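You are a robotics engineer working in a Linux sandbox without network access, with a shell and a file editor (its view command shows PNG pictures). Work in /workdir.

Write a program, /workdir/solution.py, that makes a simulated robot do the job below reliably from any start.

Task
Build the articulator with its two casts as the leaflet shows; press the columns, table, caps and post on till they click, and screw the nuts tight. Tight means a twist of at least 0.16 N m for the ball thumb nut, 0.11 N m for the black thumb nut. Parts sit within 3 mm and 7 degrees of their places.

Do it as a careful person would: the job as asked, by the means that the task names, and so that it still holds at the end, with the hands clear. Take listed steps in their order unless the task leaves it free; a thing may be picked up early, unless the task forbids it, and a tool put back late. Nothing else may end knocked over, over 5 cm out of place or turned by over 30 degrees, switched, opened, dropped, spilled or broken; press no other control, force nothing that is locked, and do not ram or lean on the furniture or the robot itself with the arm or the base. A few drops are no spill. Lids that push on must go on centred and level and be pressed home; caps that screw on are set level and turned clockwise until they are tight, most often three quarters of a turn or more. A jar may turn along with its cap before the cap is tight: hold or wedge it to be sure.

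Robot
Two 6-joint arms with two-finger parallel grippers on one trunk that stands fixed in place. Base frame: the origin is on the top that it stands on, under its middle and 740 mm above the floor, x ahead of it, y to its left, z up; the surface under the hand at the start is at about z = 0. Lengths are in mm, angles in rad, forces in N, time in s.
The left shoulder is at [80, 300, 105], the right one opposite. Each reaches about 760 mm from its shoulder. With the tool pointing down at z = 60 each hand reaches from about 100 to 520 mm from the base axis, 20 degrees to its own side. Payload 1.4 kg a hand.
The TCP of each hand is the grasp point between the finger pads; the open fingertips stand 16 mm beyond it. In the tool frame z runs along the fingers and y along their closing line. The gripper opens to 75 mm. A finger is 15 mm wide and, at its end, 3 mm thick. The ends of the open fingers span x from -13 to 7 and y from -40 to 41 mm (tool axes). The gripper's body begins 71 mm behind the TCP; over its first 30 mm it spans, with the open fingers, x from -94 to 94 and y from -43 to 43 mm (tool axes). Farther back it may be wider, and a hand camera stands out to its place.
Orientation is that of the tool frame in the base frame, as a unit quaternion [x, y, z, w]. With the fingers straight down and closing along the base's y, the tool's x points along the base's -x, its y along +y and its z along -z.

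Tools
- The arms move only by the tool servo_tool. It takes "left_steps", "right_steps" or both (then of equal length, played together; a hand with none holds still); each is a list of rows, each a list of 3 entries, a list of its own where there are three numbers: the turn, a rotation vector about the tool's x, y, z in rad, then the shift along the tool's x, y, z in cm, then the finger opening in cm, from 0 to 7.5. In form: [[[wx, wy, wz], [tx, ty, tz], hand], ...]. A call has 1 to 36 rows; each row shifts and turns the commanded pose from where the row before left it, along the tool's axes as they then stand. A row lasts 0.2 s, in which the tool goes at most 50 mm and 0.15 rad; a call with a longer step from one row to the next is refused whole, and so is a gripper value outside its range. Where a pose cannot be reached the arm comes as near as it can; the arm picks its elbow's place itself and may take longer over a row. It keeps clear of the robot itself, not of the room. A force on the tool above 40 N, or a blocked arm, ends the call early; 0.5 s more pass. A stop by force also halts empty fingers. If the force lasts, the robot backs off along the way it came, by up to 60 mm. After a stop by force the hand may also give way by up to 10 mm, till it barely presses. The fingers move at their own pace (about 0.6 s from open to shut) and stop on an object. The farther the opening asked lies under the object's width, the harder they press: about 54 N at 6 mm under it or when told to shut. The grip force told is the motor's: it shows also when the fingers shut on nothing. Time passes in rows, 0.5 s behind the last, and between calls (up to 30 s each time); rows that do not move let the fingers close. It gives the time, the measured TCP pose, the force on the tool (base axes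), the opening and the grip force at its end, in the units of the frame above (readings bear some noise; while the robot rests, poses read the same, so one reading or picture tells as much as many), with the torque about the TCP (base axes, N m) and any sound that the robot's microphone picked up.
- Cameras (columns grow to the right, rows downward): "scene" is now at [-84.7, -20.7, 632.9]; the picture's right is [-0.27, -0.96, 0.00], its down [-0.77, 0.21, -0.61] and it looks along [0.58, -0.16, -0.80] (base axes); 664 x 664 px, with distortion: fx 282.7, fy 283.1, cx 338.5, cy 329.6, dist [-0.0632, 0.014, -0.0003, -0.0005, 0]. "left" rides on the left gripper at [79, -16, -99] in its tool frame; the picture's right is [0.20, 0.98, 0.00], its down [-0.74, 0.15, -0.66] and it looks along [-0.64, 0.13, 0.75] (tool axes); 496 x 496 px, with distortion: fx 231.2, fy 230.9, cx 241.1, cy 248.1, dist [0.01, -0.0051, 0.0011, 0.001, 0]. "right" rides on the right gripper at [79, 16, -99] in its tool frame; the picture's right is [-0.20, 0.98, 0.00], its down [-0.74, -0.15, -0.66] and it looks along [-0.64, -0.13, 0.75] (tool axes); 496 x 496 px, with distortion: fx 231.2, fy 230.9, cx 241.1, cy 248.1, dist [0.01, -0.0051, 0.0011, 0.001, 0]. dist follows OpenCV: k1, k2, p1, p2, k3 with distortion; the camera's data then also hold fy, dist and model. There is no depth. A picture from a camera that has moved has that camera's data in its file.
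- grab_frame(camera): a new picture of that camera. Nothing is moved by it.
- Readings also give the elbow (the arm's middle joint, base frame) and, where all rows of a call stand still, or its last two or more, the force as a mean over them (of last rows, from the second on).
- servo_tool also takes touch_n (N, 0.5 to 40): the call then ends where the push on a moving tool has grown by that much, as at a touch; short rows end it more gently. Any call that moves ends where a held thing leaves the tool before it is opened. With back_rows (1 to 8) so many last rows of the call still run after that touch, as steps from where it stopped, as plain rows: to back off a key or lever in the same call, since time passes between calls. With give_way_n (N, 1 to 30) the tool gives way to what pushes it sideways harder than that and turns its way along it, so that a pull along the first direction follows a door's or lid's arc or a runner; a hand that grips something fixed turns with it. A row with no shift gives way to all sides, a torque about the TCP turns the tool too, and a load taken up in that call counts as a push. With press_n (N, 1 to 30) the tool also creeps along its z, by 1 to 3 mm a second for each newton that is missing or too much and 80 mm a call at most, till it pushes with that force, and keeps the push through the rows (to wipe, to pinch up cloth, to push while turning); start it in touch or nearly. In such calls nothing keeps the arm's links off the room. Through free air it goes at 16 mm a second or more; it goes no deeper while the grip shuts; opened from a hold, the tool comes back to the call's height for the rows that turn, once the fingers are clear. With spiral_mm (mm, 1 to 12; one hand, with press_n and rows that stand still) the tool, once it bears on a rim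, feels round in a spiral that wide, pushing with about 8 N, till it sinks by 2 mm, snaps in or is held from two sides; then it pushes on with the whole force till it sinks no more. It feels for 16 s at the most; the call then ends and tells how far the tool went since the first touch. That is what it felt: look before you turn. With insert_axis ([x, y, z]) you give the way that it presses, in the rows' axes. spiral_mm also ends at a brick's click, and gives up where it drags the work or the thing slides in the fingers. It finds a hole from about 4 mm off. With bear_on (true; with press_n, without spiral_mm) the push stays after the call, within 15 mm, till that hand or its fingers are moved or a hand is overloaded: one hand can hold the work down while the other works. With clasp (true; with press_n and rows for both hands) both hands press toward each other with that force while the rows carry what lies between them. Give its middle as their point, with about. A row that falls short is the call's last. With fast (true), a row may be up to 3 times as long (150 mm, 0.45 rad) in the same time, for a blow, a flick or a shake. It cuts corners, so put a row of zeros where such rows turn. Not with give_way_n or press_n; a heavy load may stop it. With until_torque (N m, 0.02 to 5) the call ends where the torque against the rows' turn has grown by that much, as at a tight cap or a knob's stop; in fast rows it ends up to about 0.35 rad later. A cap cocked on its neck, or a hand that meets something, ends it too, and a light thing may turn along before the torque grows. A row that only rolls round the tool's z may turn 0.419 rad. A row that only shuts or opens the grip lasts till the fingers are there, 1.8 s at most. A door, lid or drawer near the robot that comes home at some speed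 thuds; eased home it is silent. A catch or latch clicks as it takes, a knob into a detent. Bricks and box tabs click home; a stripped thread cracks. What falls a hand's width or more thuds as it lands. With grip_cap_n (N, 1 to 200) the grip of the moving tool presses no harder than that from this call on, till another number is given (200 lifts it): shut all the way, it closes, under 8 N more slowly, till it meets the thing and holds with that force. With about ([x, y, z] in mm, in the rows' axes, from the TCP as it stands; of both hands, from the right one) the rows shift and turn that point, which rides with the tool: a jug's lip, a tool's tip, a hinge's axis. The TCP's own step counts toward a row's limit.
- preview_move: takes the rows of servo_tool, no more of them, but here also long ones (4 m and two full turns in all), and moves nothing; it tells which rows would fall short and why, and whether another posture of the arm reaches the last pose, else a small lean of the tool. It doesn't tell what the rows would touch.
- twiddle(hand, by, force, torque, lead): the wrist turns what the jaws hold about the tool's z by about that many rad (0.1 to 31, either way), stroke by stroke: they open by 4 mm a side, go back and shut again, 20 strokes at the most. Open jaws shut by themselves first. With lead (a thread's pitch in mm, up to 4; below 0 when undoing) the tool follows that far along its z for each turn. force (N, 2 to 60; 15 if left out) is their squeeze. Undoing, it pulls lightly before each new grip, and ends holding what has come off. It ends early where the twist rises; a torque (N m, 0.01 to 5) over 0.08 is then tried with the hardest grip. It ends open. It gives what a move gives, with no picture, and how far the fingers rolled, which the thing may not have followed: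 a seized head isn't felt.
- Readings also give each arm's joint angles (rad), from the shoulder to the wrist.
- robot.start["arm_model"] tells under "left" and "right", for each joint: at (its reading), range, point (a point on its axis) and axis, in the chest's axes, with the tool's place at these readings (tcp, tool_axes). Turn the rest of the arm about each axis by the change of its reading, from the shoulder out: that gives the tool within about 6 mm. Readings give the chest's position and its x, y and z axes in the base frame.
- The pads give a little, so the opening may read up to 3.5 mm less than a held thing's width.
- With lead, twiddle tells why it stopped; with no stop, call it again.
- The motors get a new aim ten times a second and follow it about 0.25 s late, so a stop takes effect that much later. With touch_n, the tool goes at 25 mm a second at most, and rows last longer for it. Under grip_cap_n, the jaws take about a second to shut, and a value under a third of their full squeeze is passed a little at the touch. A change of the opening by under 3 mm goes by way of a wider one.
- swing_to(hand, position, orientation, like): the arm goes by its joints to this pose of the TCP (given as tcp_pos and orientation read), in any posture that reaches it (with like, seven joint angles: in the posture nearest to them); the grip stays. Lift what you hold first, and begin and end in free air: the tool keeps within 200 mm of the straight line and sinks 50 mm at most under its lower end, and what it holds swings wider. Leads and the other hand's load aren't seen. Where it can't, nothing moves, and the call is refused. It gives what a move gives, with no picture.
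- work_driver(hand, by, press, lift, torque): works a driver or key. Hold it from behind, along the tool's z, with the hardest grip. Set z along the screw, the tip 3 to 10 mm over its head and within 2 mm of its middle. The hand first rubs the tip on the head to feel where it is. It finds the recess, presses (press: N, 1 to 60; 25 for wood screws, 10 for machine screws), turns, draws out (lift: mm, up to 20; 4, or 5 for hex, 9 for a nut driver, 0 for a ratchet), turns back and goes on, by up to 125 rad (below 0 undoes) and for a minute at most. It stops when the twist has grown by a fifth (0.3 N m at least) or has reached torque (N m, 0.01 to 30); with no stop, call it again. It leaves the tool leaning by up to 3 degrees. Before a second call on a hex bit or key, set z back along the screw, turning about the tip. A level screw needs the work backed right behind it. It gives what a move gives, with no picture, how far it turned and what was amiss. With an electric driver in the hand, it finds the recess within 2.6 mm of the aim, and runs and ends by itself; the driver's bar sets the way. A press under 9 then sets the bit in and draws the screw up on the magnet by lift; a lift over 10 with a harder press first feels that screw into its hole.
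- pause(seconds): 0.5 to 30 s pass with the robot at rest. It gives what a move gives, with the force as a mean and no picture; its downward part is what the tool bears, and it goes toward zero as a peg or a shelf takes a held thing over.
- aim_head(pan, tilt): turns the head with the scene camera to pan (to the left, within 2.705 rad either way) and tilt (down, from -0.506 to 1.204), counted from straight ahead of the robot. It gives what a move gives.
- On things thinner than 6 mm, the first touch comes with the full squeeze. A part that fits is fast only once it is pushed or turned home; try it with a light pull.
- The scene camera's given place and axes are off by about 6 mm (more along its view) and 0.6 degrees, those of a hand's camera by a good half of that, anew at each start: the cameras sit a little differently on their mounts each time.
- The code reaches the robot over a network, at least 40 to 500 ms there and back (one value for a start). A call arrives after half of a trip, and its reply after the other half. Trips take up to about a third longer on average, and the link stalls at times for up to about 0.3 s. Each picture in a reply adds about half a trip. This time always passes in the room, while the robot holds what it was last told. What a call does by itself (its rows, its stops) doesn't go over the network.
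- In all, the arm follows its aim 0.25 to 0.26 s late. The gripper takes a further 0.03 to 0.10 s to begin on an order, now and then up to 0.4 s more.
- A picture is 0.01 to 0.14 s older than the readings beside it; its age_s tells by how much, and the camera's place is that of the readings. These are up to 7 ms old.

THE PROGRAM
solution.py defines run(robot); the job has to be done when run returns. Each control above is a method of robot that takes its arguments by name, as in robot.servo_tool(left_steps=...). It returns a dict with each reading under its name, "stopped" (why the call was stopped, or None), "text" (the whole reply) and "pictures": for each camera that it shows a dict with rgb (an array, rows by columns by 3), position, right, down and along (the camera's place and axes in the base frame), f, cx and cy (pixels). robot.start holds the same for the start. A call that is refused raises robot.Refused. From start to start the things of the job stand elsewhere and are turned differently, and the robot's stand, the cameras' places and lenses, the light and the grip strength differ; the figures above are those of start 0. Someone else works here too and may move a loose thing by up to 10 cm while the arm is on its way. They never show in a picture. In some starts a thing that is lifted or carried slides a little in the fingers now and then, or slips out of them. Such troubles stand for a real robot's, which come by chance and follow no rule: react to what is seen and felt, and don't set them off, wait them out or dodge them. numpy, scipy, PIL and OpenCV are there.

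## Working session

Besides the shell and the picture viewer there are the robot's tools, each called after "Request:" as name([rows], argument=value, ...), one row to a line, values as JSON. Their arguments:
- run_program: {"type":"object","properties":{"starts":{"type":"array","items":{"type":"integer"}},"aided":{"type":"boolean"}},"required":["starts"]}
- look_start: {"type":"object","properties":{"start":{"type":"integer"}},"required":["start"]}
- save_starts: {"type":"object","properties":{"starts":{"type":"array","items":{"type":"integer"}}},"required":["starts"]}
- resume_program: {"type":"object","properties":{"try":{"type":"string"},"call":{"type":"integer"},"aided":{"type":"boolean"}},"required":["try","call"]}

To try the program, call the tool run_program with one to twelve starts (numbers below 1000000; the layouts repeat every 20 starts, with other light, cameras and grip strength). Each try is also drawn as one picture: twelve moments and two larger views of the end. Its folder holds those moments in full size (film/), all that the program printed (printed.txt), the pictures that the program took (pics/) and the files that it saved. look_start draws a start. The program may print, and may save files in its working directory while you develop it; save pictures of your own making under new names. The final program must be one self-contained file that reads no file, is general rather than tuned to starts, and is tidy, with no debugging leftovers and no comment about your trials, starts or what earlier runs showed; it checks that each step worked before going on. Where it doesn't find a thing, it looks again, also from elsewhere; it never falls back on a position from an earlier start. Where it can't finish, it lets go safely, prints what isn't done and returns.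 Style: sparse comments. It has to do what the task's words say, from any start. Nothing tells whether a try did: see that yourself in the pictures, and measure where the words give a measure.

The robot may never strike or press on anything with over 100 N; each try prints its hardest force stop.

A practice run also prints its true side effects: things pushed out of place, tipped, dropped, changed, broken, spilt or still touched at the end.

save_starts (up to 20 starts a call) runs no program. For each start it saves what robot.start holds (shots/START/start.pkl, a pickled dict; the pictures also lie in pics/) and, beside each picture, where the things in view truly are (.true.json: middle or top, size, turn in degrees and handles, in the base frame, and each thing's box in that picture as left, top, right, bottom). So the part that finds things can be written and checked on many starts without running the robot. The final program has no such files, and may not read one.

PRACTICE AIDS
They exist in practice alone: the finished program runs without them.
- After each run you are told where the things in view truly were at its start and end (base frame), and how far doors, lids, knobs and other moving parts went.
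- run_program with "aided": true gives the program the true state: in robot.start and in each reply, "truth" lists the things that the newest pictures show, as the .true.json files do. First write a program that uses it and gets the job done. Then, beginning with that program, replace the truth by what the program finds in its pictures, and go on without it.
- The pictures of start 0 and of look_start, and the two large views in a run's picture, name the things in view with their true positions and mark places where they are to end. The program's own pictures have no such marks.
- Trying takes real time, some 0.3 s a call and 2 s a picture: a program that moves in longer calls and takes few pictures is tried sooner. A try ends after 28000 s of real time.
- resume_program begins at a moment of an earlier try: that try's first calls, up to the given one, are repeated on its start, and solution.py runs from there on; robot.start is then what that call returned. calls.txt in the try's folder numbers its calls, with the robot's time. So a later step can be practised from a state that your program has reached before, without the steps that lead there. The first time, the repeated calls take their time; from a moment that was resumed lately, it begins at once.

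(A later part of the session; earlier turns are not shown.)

Request:
run_program(starts=[60,61,62,63,64,65,66,67,68,69,70,71])

```text
start 60: the program ran to its end; ended at 986 s after 488 calls; force stops 0; side effects: none; picture: runs/020_start60/film.png
truly, at the start (base frame, mm): cross bar middle [230.0, 55.0, 13.0], turned -90.0 degrees; green mounting plate middle [225.0, -200.0, 16.0], turned -90.0 degrees; yellow lower cast middle [230.0, -297.0, 28.0], turned -90.0 degrees; pink wax bite middle [327.0, 60.0, 14.0], turned -90.0 degrees; orange mounting plate middle [320.0, -240.0, 22.0], turned -90.0 degrees; upper frame middle [371.0, -360.0, 21.0], turned -90.0 degrees; yellow lock pin middle [415.0, -170.0, 37.0], turned -90.0 degrees; yellow lock pin middle [415.0, -210.0, 37.0], turned -90.0 degrees; incisal pin middle [415.0, -250.0, 73.0], turned -90.0 degrees; red column middle [420.0, 155.0, 51.0], turned -90.0 degrees; blue column middle [420.0, 220.0, 51.0], turned -90.0 degrees; ball thumb nut middle [360.0, 155.0, 24.0], turned -90.0 degrees; ball thumb nut middle [360.0, 220.0, 24.0], turned -90.0 degrees; incisal table middle [300.0, 155.0, 14.0], turned -90.0 degrees; black thumb nut middle [405.0, -50.0, 15.0], turned -90.0 degrees; teal condyle cap middle [240.0, 160.0, 14.0], turned -90.0 degrees
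truly, at the end (base frame, mm): cross bar middle [310.0, -85.0, 99.0], turned -90.0 degrees; green mounting plate middle [250.0, -85.0, 34.0], turned -90.0 degrees; yellow lower cast middle [250.0, -84.0, 55.0], turned -90.0 degrees; pink wax bite middle [250.0, -85.0, 77.0], turned -90.0 degrees; blue upper cast middle [249.0, -85.0, 102.0], turned -90.0 degrees; orange mounting plate middle [249.0, -85.0, 132.0], turned -91.0 degrees; upper frame middle [252.0, -84.0, 139.0], turned -90.0 degrees; yellow lock pin middle [310.0, -112.0, 124.0], turned -48.0 degrees; yellow lock pin middle [310.0, -56.0, 124.0], turned -32.0 degrees; incisal pin middle [192.0, -84.0, 103.0], turned -21.0 degrees; red column middle [310.0, -30.0, 69.0], turned -77.0 degrees; blue column middle [310.0, -140.0, 69.0], turned -142.0 degrees; ball thumb nut middle [310.0, -140.0, 120.0], turned -126.0 degrees; ball thumb nut middle [310.0, -30.0, 120.0], turned -155.0 degrees; incisal table middle [192.0, -85.0, 32.0], turned -110.0 degrees; black thumb nut middle [243.0, -85.0, 144.0], turned -163.0 degrees
The articulator is built.
t 986 calls 488 cpu 80

start 61: the program ran to its end; ended at 897 s after 492 calls; force stops 0; side effects: none; picture: runs/020_start61/film.png
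truly, at the start (base frame, mm): cross bar middle [230.0, 55.0, 13.0], turned -90.0 degrees; green mounting plate middle [225.0, -200.0, 16.0], turned -90.0 degrees; yellow lower cast middle [230.0, -297.0, 28.0], turned -90.0 degrees; pink wax bite middle [327.0, 60.0, 14.0], turned -90.0 degrees; blue upper cast middle [230.0, -394.0, 32.0], turned -90.0 degrees; orange mounting plate middle [320.0, -240.0, 22.0], turned -90.0 degrees; upper frame middle [372.0, -360.0, 21.0], turned -90.0 degrees; yellow lock pin middle [415.0, -170.0, 37.0], turned -90.0 degrees; yellow lock pin middle [415.0, -210.0, 37.0], turned -90.0 degrees; incisal pin middle [416.0, -248.0, 73.0], turned -90.0 degrees; red column middle [420.0, 155.0, 51.0], turned -90.0 degrees; blue column middle [420.0, 220.0, 51.0], turned -90.0 degrees; ball thumb nut middle [360.0, 155.0, 24.0], turned -90.0 degrees; ball thumb nut middle [360.0, 220.0, 24.0], turned -90.0 degrees; incisal table middle [300.0, 155.0, 14.0], turned -90.0 degrees; black thumb nut middle [405.0, -50.0, 15.0], turned -90.0 degrees
truly, at the end (base frame, mm): cross bar middle [311.0, -84.0, 99.0], turned -90.0 degrees; green mounting plate middle [250.0, -85.0, 34.0], turned -91.0 degrees; yellow lower cast middle [250.0, -85.0, 55.0], turned -92.0 degrees; pink wax bite middle [250.0, -85.0, 77.0], turned -92.0 degrees; blue upper cast middle [249.0, -84.0, 102.0], turned -94.0 degrees; orange mounting plate middle [250.0, -84.0, 132.0], turned -94.0 degrees; upper frame middle [252.0, -84.0, 139.0], turned -90.0 degrees; yellow lock pin middle [310.0, -56.0, 124.0], turned -43.0 degrees; yellow lock pin middle [311.0, -112.0, 124.0], turned -42.0 degrees; incisal pin middle [192.0, -85.0, 103.0], turned -48.0 degrees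; red column middle [310.0, -30.0, 69.0], turned -59.0 degrees; blue column middle [310.0, -140.0, 69.0], turned -137.0 degrees; ball thumb nut middle [310.0, -140.0, 120.0], turned -147.0 degrees; ball thumb nut middle [310.0, -30.0, 120.0], turned -145.0 degrees; incisal table middle [192.0, -85.0, 32.0], turned -155.0 degrees; black thumb nut middle [244.0, -83.0, 144.0], turned -142.0 degrees
the green plate slipped out of the right hand
this is the black nut
The articulator is built.
t 897 calls 492 cpu 82

start 62: the program ran to its end; ended at 1167 s after 504 calls; force stops 0; side effects: none; picture: runs/020_start62/film.png
truly, at the start (base frame, mm): cross bar middle [230.0, 55.0, 13.0], turned -90.0 degrees; green mounting plate middle [225.0, -200.0, 16.0], turned -90.0 degrees; yellow lower cast middle [230.0, -297.0, 28.0], turned -90.0 degrees; pink wax bite middle [327.0, 60.0, 14.0], turned -90.0 degrees; blue upper cast middle [230.0, -394.0, 32.0], turned -90.0 degrees; orange mounting plate middle [320.0, -240.0, 22.0], turned -90.0 degrees; upper frame middle [372.0, -360.0, 21.0], turned -90.0 degrees; yellow lock pin middle [415.0, -170.0, 37.0], turned -90.0 degrees; yellow lock pin middle [415.0, -210.0, 37.0], turned -90.0 degrees; incisal pin middle [416.0, -248.0, 73.0], turned -89.0 degrees; red column middle [420.0, 155.0, 51.0], turned -90.0 degrees; blue column middle [420.0, 220.0, 51.0], turned -90.0 degrees; ball thumb nut middle [360.0, 155.0, 24.0], turned -90.0 degrees; ball thumb nut middle [360.0, 220.0, 24.0], turned -90.0 degrees; incisal table middle [300.0, 155.0, 14.0], turned -90.0 degrees; black thumb nut middle [405.0, -50.0, 15.0], turned -90.0 degrees
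truly, at the end (base frame, mm): cross bar middle [311.0, -85.0, 99.0], turned -90.0 degrees; green mounting plate middle [250.0, -86.0, 34.0], turned -91.0 degrees; yellow lower cast middle [250.0, -85.0, 55.0], turned -91.0 degrees; pink wax bite middle [251.0, -85.0, 77.0], turned -92.0 degrees; blue upper cast middle [250.0, -85.0, 102.0], turned -93.0 degrees; orange mounting plate middle [250.0, -85.0, 132.0], turned -93.0 degrees; upper frame middle [253.0, -86.0, 139.0], turned -90.0 degrees; yellow lock pin middle [312.0, -57.0, 124.0], turned -39.0 degrees; yellow lock pin middle [311.0, -113.0, 124.0], turned -44.0 degrees; incisal pin middle [193.0, -86.0, 103.0], turned -52.0 degrees; red column middle [311.0, -31.0, 69.0], turned -67.0 degrees; blue column middle [310.0, -141.0, 69.0], turned -147.0 degrees; ball thumb nut middle [310.0, -141.0, 120.0], turned -120.0 degrees; ball thumb nut middle [311.0, -31.0, 120.0], turned -144.0 degrees; incisal table middle [192.0, -85.0, 32.0], turned 82.0 degrees; black thumb nut middle [244.0, -85.0, 144.0], turned -155.0 degrees
the incisal table is not where it was
the incisal table is not where it was
the incisal table is not where it was
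the incisal table is not where it was
the incisal table is not where it was
the black nut is not where it was
The articulator is built.
t 1167 calls 504 cpu 129

start 63: the program ran to its end; ended at 1345 s after 631 calls; force stops 0; side effects: none; picture: runs/020_start63/film.png
truly, at the start (base frame, mm): cross bar middle [230.0, 55.0, 13.0], turned -90.0 degrees; green mounting plate middle [225.0, -200.0, 16.0], turned -90.0 degrees; yellow lower cast middle [230.0, -297.0, 28.0], turned -90.0 degrees; pink wax bite middle [327.0, 60.0, 14.0], turned -90.0 degrees; orange mounting plate middle [320.0, -240.0, 22.0], turned -90.0 degrees; upper frame middle [371.0, -360.0, 21.0], turned -90.0 degrees; yellow lock pin middle [415.0, -170.0, 37.0], turned -90.0 degrees; yellow lock pin middle [415.0, -210.0, 37.0], turned -90.0 degrees; incisal pin middle [415.0, -250.0, 73.0], turned -90.0 degrees; red column middle [420.0, 155.0, 51.0], turned -90.0 degrees; blue column middle [420.0, 220.0, 51.0], turned -90.0 degrees; ball thumb nut middle [360.0, 155.0, 24.0], turned -90.0 degrees; ball thumb nut middle [360.0, 220.0, 24.0], turned -90.0 degrees; incisal table middle [300.0, 155.0, 14.0], turned -90.0 degrees; black thumb nut middle [405.0, -50.0, 15.0], turned -90.0 degrees; teal condyle cap middle [240.0, 160.0, 14.0], turned -90.0 degrees
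truly, at the end (base frame, mm): cross bar middle [339.0, -151.0, 114.0], turned -175.0 degrees; green mounting plate middle [353.0, -98.0, 46.0], turned -174.0 degrees; yellow lower cast middle [347.0, -96.0, 65.0], turned -174.0 degrees; blue upper cast middle [327.0, -87.0, 110.0], turned -168.0 degrees; orange mounting plate middle [313.0, -82.0, 137.0], turned -166.0 degrees; upper frame middle [310.0, -83.0, 144.0], turned -162.0 degrees; yellow lock pin middle [352.0, -132.0, 156.0], turned -122.0 degrees; yellow lock pin middle [242.0, 78.0, 15.0], turned 64.0 degrees; incisal pin middle [320.0, -33.0, 97.0], turned -94.0 degrees; blue column middle [295.0, -160.0, 71.0], turned 132.0 degrees; ball thumb nut middle [280.0, -155.0, 120.0], turned 124.0 degrees; ball thumb nut middle [385.0, -145.0, 150.0], turned 110.0 degrees; incisal table middle [351.0, -41.0, 37.0], turned 103.0 degrees; black thumb nut middle [307.0, -74.0, 146.0], turned 137.0 degrees; teal condyle cap middle [268.0, -152.0, 147.0], turned 160.0 degrees; teal condyle cap middle [364.0, -121.0, 190.0], turned 152.0 degrees
the upper cast slipped out of the right hand
the right lock pin does not go on
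the right lock pin or its place has moved
not found: base, red cap
Not done: red column, blue column, cross bar, left ball nut,
t 1345 calls 631 cpu 151

start 64: the program ran to its end; ended at 1210 s after 513 calls; force stops 0; side effects: none; picture: runs/020_start64/film.png
truly, at the start (base frame, mm): cross bar middle [230.0, 55.0, 13.0], turned -90.0 degrees; green mounting plate middle [225.0, -200.0, 16.0], turned -90.0 degrees; yellow lower cast middle [230.0, -297.0, 28.0], turned -90.0 degrees; pink wax bite middle [327.0, 60.0, 14.0], turned -90.0 degrees; orange mounting plate middle [320.0, -240.0, 22.0], turned -90.0 degrees; upper frame middle [372.0, -360.0, 21.0], turned -90.0 degrees; yellow lock pin middle [415.0, -170.0, 37.0], turned -90.0 degrees; yellow lock pin middle [415.0, -210.0, 37.0], turned -90.0 degrees; incisal pin middle [416.0, -248.0, 73.0], turned -89.0 degrees; red column middle [420.0, 155.0, 51.0], turned -90.0 degrees; blue column middle [420.0, 220.0, 51.0], turned -90.0 degrees; ball thumb nut middle [360.0, 155.0, 24.0], turned -90.0 degrees; ball thumb nut middle [360.0, 220.0, 24.0], turned -90.0 degrees; incisal table middle [300.0, 155.0, 14.0], turned -90.0 degrees; black thumb nut middle [405.0, -50.0, 15.0], turned -90.0 degrees; teal condyle cap middle [240.0, 160.0, 14.0], turned -90.0 degrees
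truly, at the end (base frame, mm): cross bar middle [310.0, -84.0, 99.0], turned -90.0 degrees; green mounting plate middle [250.0, -85.0, 34.0], turned -91.0 degrees; yellow lower cast middle [250.0, -85.0, 55.0], turned -92.0 degrees; pink wax bite middle [251.0, -85.0, 77.0], turned -92.0 degrees; blue upper cast middle [250.0, -85.0, 102.0], turned -93.0 degrees; orange mounting plate middle [250.0, -84.0, 132.0], turned -94.0 degrees; upper frame middle [252.0, -85.0, 139.0], turned -90.0 degrees; yellow lock pin middle [311.0, -112.0, 124.0], turned -44.0 degrees; yellow lock pin middle [311.0, -56.0, 124.0], turned -41.0 degrees; incisal pin middle [192.0, -85.0, 103.0], turned 7.0 degrees; red column middle [310.0, -30.0, 69.0], turned -74.0 degrees; blue column middle [310.0, -140.0, 69.0], turned -133.0 degrees; ball thumb nut middle [310.0, -140.0, 120.0], turned -143.0 degrees; ball thumb nut middle [310.0, -30.0, 120.0], turned -141.0 degrees; incisal table middle [192.0, -85.0, 32.0], turned -113.0 degrees; black thumb nut middle [244.0, -84.0, 144.0], turned -144.0 degrees
the wax bite has lost its place
the wax bite is in its place after all
the incisal pin slipped out of the right hand
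The articulator is built.
t 1210 calls 513 cpu 84

start 65: the program ran to its end; ended at 1052 s after 494 calls; force stops 0; side effects: none; picture: runs/020_start65/film.png
truly, at the start (base frame, mm): cross bar middle [230.0, 55.0, 13.0], turned -90.0 degrees; green mounting plate middle [225.0, -200.0, 16.0], turned -90.0 degrees; yellow lower cast middle [230.0, -297.0, 28.0], turned -90.0 degrees; pink wax bite middle [327.0, 60.0, 14.0], turned -90.0 degrees; blue upper cast middle [230.0, -394.0, 32.0], turned -90.0 degrees; orange mounting plate middle [320.0, -240.0, 22.0], turned -90.0 degrees; upper frame middle [371.0, -360.0, 21.0], turned -90.0 degrees; yellow lock pin middle [415.0, -170.0, 37.0], turned -90.0 degrees; yellow lock pin middle [415.0, -210.0, 37.0], turned -90.0 degrees; incisal pin middle [415.0, -250.0, 73.0], turned -90.0 degrees; red column middle [420.0, 155.0, 51.0], turned -90.0 degrees; blue column middle [420.0, 220.0, 51.0], turned -90.0 degrees; ball thumb nut middle [360.0, 155.0, 24.0], turned -90.0 degrees; ball thumb nut middle [360.0, 220.0, 24.0], turned -90.0 degrees; incisal table middle [300.0, 155.0, 14.0], turned -90.0 degrees; black thumb nut middle [405.0, -50.0, 15.0], turned -90.0 degrees
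truly, at the end (base frame, mm): cross bar middle [310.0, -84.0, 99.0], turned -90.0 degrees; green mounting plate middle [250.0, -85.0, 34.0], turned -91.0 degrees; yellow lower cast middle [250.0, -85.0, 55.0], turned -91.0 degrees; pink wax bite middle [251.0, -85.0, 77.0], turned -92.0 degrees; blue upper cast middle [250.0, -85.0, 102.0], turned -93.0 degrees; orange mounting plate middle [250.0, -84.0, 132.0], turned -94.0 degrees; upper frame middle [252.0, -84.0, 139.0], turned -91.0 degrees; yellow lock pin middle [311.0, -57.0, 124.0], turned -39.0 degrees; yellow lock pin middle [310.0, -112.0, 124.0], turned -46.0 degrees; incisal pin middle [192.0, -84.0, 103.0], turned -24.0 degrees; red column middle [310.0, -30.0, 69.0], turned -82.0 degrees; blue column middle [310.0, -140.0, 69.0], turned -147.0 degrees; ball thumb nut middle [310.0, -140.0, 120.0], turned -143.0 degrees; ball thumb nut middle [310.0, -30.0, 120.0], turned -148.0 degrees; incisal table middle [192.0, -85.0, 32.0], turned -100.0 degrees; black thumb nut middle [244.0, -84.0, 144.0], turned -165.0 degrees
The articulator is built.
t 1052 calls 494 cpu 80

start 66: the program ran to its end; ended at 885 s after 469 calls; force stops 0; side effects: none; picture: runs/020_start66/film.png
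truly, at the start (base frame, mm): cross bar middle [230.0, 55.0, 13.0], turned -90.0 degrees; green mounting plate middle [225.0, -200.0, 16.0], turned -90.0 degrees; yellow lower cast middle [230.0, -297.0, 28.0], turned -90.0 degrees; pink wax bite middle [327.0, 60.0, 14.0], turned -90.0 degrees; blue upper cast middle [230.0, -394.0, 32.0], turned -90.0 degrees; orange mounting plate middle [320.0, -240.0, 22.0], turned -90.0 degrees; upper frame middle [372.0, -360.0, 21.0], turned -90.0 degrees; yellow lock pin middle [415.0, -170.0, 37.0], turned -90.0 degrees; yellow lock pin middle [415.0, -210.0, 37.0], turned -90.0 degrees; incisal pin middle [417.0, -250.0, 73.0], turned -84.0 degrees; red column middle [420.0, 155.0, 51.0], turned -90.0 degrees; blue column middle [420.0, 220.0, 51.0], turned -90.0 degrees; ball thumb nut middle [360.0, 155.0, 24.0], turned -90.0 degrees; ball thumb nut middle [360.0, 220.0, 24.0], turned -90.0 degrees; incisal table middle [300.0, 155.0, 14.0], turned -90.0 degrees; black thumb nut middle [405.0, -50.0, 15.0], turned -90.0 degrees
truly, at the end (base frame, mm): cross bar middle [310.0, -85.0, 99.0], turned -90.0 degrees; green mounting plate middle [251.0, -85.0, 34.0], turned -91.0 degrees; yellow lower cast middle [251.0, -85.0, 55.0], turned -91.0 degrees; pink wax bite middle [252.0, -85.0, 77.0], turned -92.0 degrees; blue upper cast middle [251.0, -85.0, 102.0], turned -94.0 degrees; orange mounting plate middle [251.0, -85.0, 132.0], turned -93.0 degrees; upper frame middle [252.0, -85.0, 139.0], turned -90.0 degrees; yellow lock pin middle [311.0, -56.0, 124.0], turned -47.0 degrees; yellow lock pin middle [311.0, -112.0, 124.0], turned -46.0 degrees; incisal pin middle [191.0, -85.0, 103.0], turned -47.0 degrees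; red column middle [311.0, -30.0, 69.0], turned -66.0 degrees; blue column middle [310.0, -140.0, 69.0], turned -153.0 degrees; ball thumb nut middle [310.0, -140.0, 120.0], turned -142.0 degrees; ball thumb nut middle [311.0, -30.0, 120.0], turned -153.0 degrees; incisal table middle [192.0, -85.0, 32.0], turned 173.0 degrees; black thumb nut middle [245.0, -84.0, 144.0], turned -162.0 degrees
The articulator is built.
t 885 calls 469 cpu 72

start 67: the program ran to its end; ended at 1242 s after 633 calls; force stops 0; side effects: none; picture: runs/020_start67/film.png
truly, at the start (base frame, mm): cross bar middle [230.0, 55.0, 13.0], turned -90.0 degrees; green mounting plate middle [225.0, -200.0, 16.0], turned -90.0 degrees; yellow lower cast middle [230.0, -297.0, 28.0], turned -90.0 degrees; pink wax bite middle [327.0, 60.0, 14.0], turned -90.0 degrees; orange mounting plate middle [320.0, -240.0, 22.0], turned -90.0 degrees; upper frame middle [372.0, -360.0, 21.0], turned -90.0 degrees; yellow lock pin middle [415.0, -170.0, 37.0], turned -90.0 degrees; yellow lock pin middle [415.0, -210.0, 37.0], turned -90.0 degrees; incisal pin middle [417.0, -248.0, 73.0], turned -84.0 degrees; red column middle [420.0, 155.0, 51.0], turned -90.0 degrees; blue column middle [420.0, 220.0, 51.0], turned -90.0 degrees; ball thumb nut middle [360.0, 155.0, 24.0], turned -90.0 degrees; ball thumb nut middle [360.0, 220.0, 24.0], turned -90.0 degrees; incisal table middle [300.0, 155.0, 14.0], turned -90.0 degrees; black thumb nut middle [405.0, -50.0, 15.0], turned -90.0 degrees; teal condyle cap middle [240.0, 160.0, 14.0], turned -90.0 degrees
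truly, at the end (base frame, mm): cross bar middle [310.0, -83.0, 99.0], turned -89.0 degrees; green mounting plate middle [250.0, -84.0, 34.0], turned -90.0 degrees; yellow lower cast middle [249.0, -84.0, 55.0], turned -91.0 degrees; pink wax bite middle [250.0, -84.0, 77.0], turned -91.0 degrees; blue upper cast middle [249.0, -84.0, 102.0], turned -90.0 degrees; orange mounting plate middle [249.0, -84.0, 132.0], turned -90.0 degrees; upper frame middle [252.0, -83.0, 139.0], turned -90.0 degrees; yellow lock pin middle [310.0, -55.0, 124.0], turned -47.0 degrees; yellow lock pin middle [207.0, -187.0, 15.0], turned 68.0 degrees; incisal pin middle [192.0, -83.0, 103.0], turned -34.0 degrees; red column middle [310.0, -29.0, 69.0], turned -79.0 degrees; blue column middle [310.0, -139.0, 69.0], turned -139.0 degrees; ball thumb nut middle [310.0, -29.0, 120.0], turned -158.0 degrees; ball thumb nut middle [310.0, -139.0, 120.0], turned -148.0 degrees; incisal table middle [192.0, -84.0, 32.0], turned -157.0 degrees; black thumb nut middle [244.0, -84.0, 144.0], turned -151.0 degrees
the incisal table is not where it was
the right lock pin has turned in the fingers
the right lock pin does not go on
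the right lock pin does not go on
missed the right lock pin
missed the right lock pin
Not done: right lock pin, red cap
t 1242 calls 633 cpu 111

start 68: the program ran to its end; ended at 1042 s after 498 calls; force stops 0; side effects: none; picture: runs/020_start68/film.png
truly, at the start (base frame, mm): cross bar middle [230.0, 55.0, 13.0], turned -90.0 degrees; green mounting plate middle [225.0, -200.0, 16.0], turned -90.0 degrees; yellow lower cast middle [230.0, -297.0, 28.0], turned -90.0 degrees; pink wax bite middle [327.0, 60.0, 14.0], turned -90.0 degrees; orange mounting plate middle [320.0, -240.0, 22.0], turned -90.0 degrees; upper frame middle [372.0, -360.0, 21.0], turned -90.0 degrees; yellow lock pin middle [415.0, -170.0, 37.0], turned -90.0 degrees; yellow lock pin middle [415.0, -210.0, 37.0], turned -90.0 degrees; incisal pin middle [415.0, -248.0, 73.0], turned -90.0 degrees; red column middle [420.0, 155.0, 51.0], turned -90.0 degrees; blue column middle [420.0, 220.0, 51.0], turned -90.0 degrees; ball thumb nut middle [360.0, 155.0, 24.0], turned -90.0 degrees; ball thumb nut middle [360.0, 220.0, 24.0], turned -90.0 degrees; incisal table middle [300.0, 155.0, 14.0], turned -90.0 degrees; black thumb nut middle [405.0, -50.0, 15.0], turned -90.0 degrees; teal condyle cap middle [240.0, 160.0, 14.0], turned -90.0 degrees
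truly, at the end (base frame, mm): cross bar middle [310.0, -84.0, 99.0], turned -89.0 degrees; green mounting plate middle [250.0, -85.0, 34.0], turned -91.0 degrees; yellow lower cast middle [250.0, -84.0, 55.0], turned -91.0 degrees; pink wax bite middle [250.0, -84.0, 77.0], turned -92.0 degrees; blue upper cast middle [250.0, -84.0, 102.0], turned -93.0 degrees; orange mounting plate middle [250.0, -84.0, 132.0], turned -93.0 degrees; upper frame middle [252.0, -84.0, 139.0], turned -90.0 degrees; yellow lock pin middle [311.0, -56.0, 124.0], turned -37.0 degrees; yellow lock pin middle [311.0, -112.0, 124.0], turned -40.0 degrees; incisal pin middle [192.0, -85.0, 103.0], turned -52.0 degrees; red column middle [310.0, -30.0, 69.0], turned -60.0 degrees; blue column middle [310.0, -140.0, 69.0], turned -146.0 degrees; ball thumb nut middle [310.0, -140.0, 120.0], turned -154.0 degrees; ball thumb nut middle [310.0, -30.0, 120.0], turned -104.0 degrees; incisal table middle [192.0, -85.0, 32.0], turned -116.0 degrees; black thumb nut middle [244.0, -84.0, 144.0], turned -143.0 degrees
the left ball nut is not where it was
the wax bite has lost its place
the wax bite is in its place after all
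The articulator is built.
t 1042 calls 498 cpu 91

start 69: the program ran to its end; ended at 916 s after 489 calls; force stops 0; side effects: none; picture: runs/020_start69/film.png
truly, at the start (base frame, mm): cross bar middle [230.0, 55.0, 13.0], turned -90.0 degrees; green mounting plate middle [225.0, -200.0, 16.0], turned -90.0 degrees; yellow lower cast middle [230.0, -297.0, 28.0], turned -90.0 degrees; pink wax bite middle [327.0, 60.0, 14.0], turned -90.0 degrees; blue upper cast middle [230.0, -394.0, 32.0], turned -90.0 degrees; orange mounting plate middle [320.0, -240.0, 22.0], turned -90.0 degrees; upper frame middle [372.0, -360.0, 21.0], turned -90.0 degrees; yellow lock pin middle [415.0, -170.0, 37.0], turned -90.0 degrees; yellow lock pin middle [415.0, -210.0, 37.0], turned -90.0 degrees; incisal pin middle [416.0, -248.0, 73.0], turned -87.0 degrees; red column middle [420.0, 155.0, 51.0], turned -90.0 degrees; blue column middle [420.0, 220.0, 51.0], turned -90.0 degrees; ball thumb nut middle [360.0, 155.0, 24.0], turned -90.0 degrees; ball thumb nut middle [360.0, 220.0, 24.0], turned -90.0 degrees; incisal table middle [300.0, 155.0, 14.0], turned -90.0 degrees; black thumb nut middle [405.0, -50.0, 15.0], turned -90.0 degrees
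truly, at the end (base frame, mm): cross bar middle [310.0, -84.0, 99.0], turned -91.0 degrees; green mounting plate middle [250.0, -85.0, 34.0], turned -90.0 degrees; yellow lower cast middle [249.0, -85.0, 55.0], turned -90.0 degrees; pink wax bite middle [250.0, -86.0, 77.0], turned -91.0 degrees; blue upper cast middle [249.0, -85.0, 102.0], turned -92.0 degrees; orange mounting plate middle [249.0, -85.0, 132.0], turned -91.0 degrees; upper frame middle [252.0, -85.0, 139.0], turned -90.0 degrees; yellow lock pin middle [311.0, -56.0, 124.0], turned -52.0 degrees; yellow lock pin middle [311.0, -112.0, 124.0], turned -36.0 degrees; incisal pin middle [192.0, -85.0, 103.0], turned -42.0 degrees; red column middle [310.0, -30.0, 69.0], turned -84.0 degrees; blue column middle [310.0, -140.0, 69.0], turned -129.0 degrees; ball thumb nut middle [310.0, -140.0, 120.0], turned -160.0 degrees; ball thumb nut middle [310.0, -30.0, 120.0], turned -163.0 degrees; incisal table middle [192.0, -85.0, 32.0], turned -140.0 degrees; black thumb nut middle [244.0, -85.0, 144.0], turned -147.0 degrees
The articulator is built.
t 916 calls 489 cpu 83

start 70: the program ran to its end; ended at 922 s after 481 calls; force stops 0; side effects: none; picture: runs/020_start70/film.png
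truly, at the start (base frame, mm): cross bar middle [230.0, 55.0, 13.0], turned -90.0 degrees; green mounting plate middle [225.0, -200.0, 16.0], turned -90.0 degrees; yellow lower cast middle [230.0, -297.0, 28.0], turned -90.0 degrees; pink wax bite middle [327.0, 60.0, 14.0], turned -90.0 degrees; orange mounting plate middle [320.0, -240.0, 22.0], turned -90.0 degrees; upper frame middle [372.0, -360.0, 21.0], turned -90.0 degrees; yellow lock pin middle [415.0, -170.0, 37.0], turned -90.0 degrees; yellow lock pin middle [415.0, -210.0, 37.0], turned -90.0 degrees; incisal pin middle [415.0, -248.0, 73.0], turned -90.0 degrees; red column middle [420.0, 155.0, 51.0], turned -90.0 degrees; blue column middle [420.0, 220.0, 51.0], turned -90.0 degrees; ball thumb nut middle [360.0, 155.0, 24.0], turned -90.0 degrees; ball thumb nut middle [360.0, 220.0, 24.0], turned -90.0 degrees; incisal table middle [300.0, 155.0, 14.0], turned -90.0 degrees; black thumb nut middle [405.0, -50.0, 15.0], turned -90.0 degrees; teal condyle cap middle [240.0, 160.0, 14.0], turned -90.0 degrees
truly, at the end (base frame, mm): cross bar middle [310.0, -84.0, 99.0], turned -89.0 degrees; green mounting plate middle [250.0, -85.0, 34.0], turned -91.0 degrees; yellow lower cast middle [250.0, -85.0, 55.0], turned -92.0 degrees; pink wax bite middle [251.0, -85.0, 77.0], turned -92.0 degrees; blue upper cast middle [250.0, -85.0, 102.0], turned -94.0 degrees; orange mounting plate middle [250.0, -84.0, 132.0], turned -94.0 degrees; upper frame middle [252.0, -84.0, 139.0], turned -90.0 degrees; yellow lock pin middle [311.0, -56.0, 124.0], turned -45.0 degrees; yellow lock pin middle [311.0, -112.0, 124.0], turned -46.0 degrees; incisal pin middle [192.0, -85.0, 103.0], turned -42.0 degrees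; red column middle [310.0, -30.0, 69.0], turned -77.0 degrees; blue column middle [310.0, -140.0, 69.0], turned -140.0 degrees; ball thumb nut middle [310.0, -140.0, 120.0], turned -144.0 degrees; ball thumb nut middle [310.0, -30.0, 120.0], turned -153.0 degrees; incisal table middle [192.0, -85.0, 32.0], turned 163.0 degrees; black thumb nut middle [244.0, -84.0, 144.0], turned -137.0 degrees
the incisal table is not where it was
The articulator is built.
t 922 calls 481 cpu 90

start 71: the program ran to its end; ended at 1057 s after 618 calls; force stops 0; side effects: none; picture: runs/020_start71/film.png
truly, at the start (base frame, mm): cross bar middle [230.0, 55.0, 13.0], turned -90.0 degrees; green mounting plate middle [225.0, -200.0, 16.0], turned -90.0 degrees; yellow lower cast middle [230.0, -297.0, 28.0], turned -90.0 degrees; pink wax bite middle [327.0, 60.0, 14.0], turned -90.0 degrees; orange mounting plate middle [320.0, -240.0, 22.0], turned -90.0 degrees; upper frame middle [372.0, -360.0, 21.0], turned -90.0 degrees; yellow lock pin middle [415.0, -170.0, 37.0], turned -90.0 degrees; yellow lock pin middle [415.0, -210.0, 37.0], turned -90.0 degrees; incisal pin middle [416.0, -249.0, 73.0], turned -90.0 degrees; red column middle [420.0, 155.0, 51.0], turned -90.0 degrees; blue column middle [420.0, 220.0, 51.0], turned -90.0 degrees; ball thumb nut middle [360.0, 155.0, 24.0], turned -90.0 degrees; ball thumb nut middle [360.0, 220.0, 24.0], turned -90.0 degrees; incisal table middle [300.0, 155.0, 14.0], turned -90.0 degrees; black thumb nut middle [405.0, -50.0, 15.0], turned -90.0 degrees; teal condyle cap middle [240.0, 160.0, 14.0], turned -90.0 degrees
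truly, at the end (base frame, mm): cross bar middle [311.0, -84.0, 99.0], turned -90.0 degrees; green mounting plate middle [250.0, -85.0, 34.0], turned -91.0 degrees; yellow lower cast middle [250.0, -85.0, 55.0], turned -91.0 degrees; pink wax bite middle [250.0, -84.0, 77.0], turned -93.0 degrees; blue upper cast middle [250.0, -84.0, 102.0], turned -94.0 degrees; orange mounting plate middle [250.0, -83.0, 132.0], turned -95.0 degrees; upper frame middle [252.0, -84.0, 139.0], turned -91.0 degrees; yellow lock pin middle [311.0, -56.0, 124.0], turned -52.0 degrees; yellow lock pin middle [311.0, -112.0, 124.0], turned -42.0 degrees; incisal pin middle [192.0, -83.0, 103.0], turned -53.0 degrees; red column middle [310.0, -30.0, 69.0], turned -66.0 degrees; blue column middle [310.0, -140.0, 69.0], turned -129.0 degrees; ball thumb nut middle [310.0, -140.0, 120.0], turned -157.0 degrees; ball thumb nut middle [310.0, -30.0, 120.0], turned -140.0 degrees; incisal table middle [192.0, -85.0, 32.0], turned -122.0 degrees; black thumb nut middle [244.0, -83.0, 144.0], turned -149.0 degrees
the wax bite does not go on
the wax bite does not go on
The articulator is built.
t 1057 calls 618 cpu 102
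```

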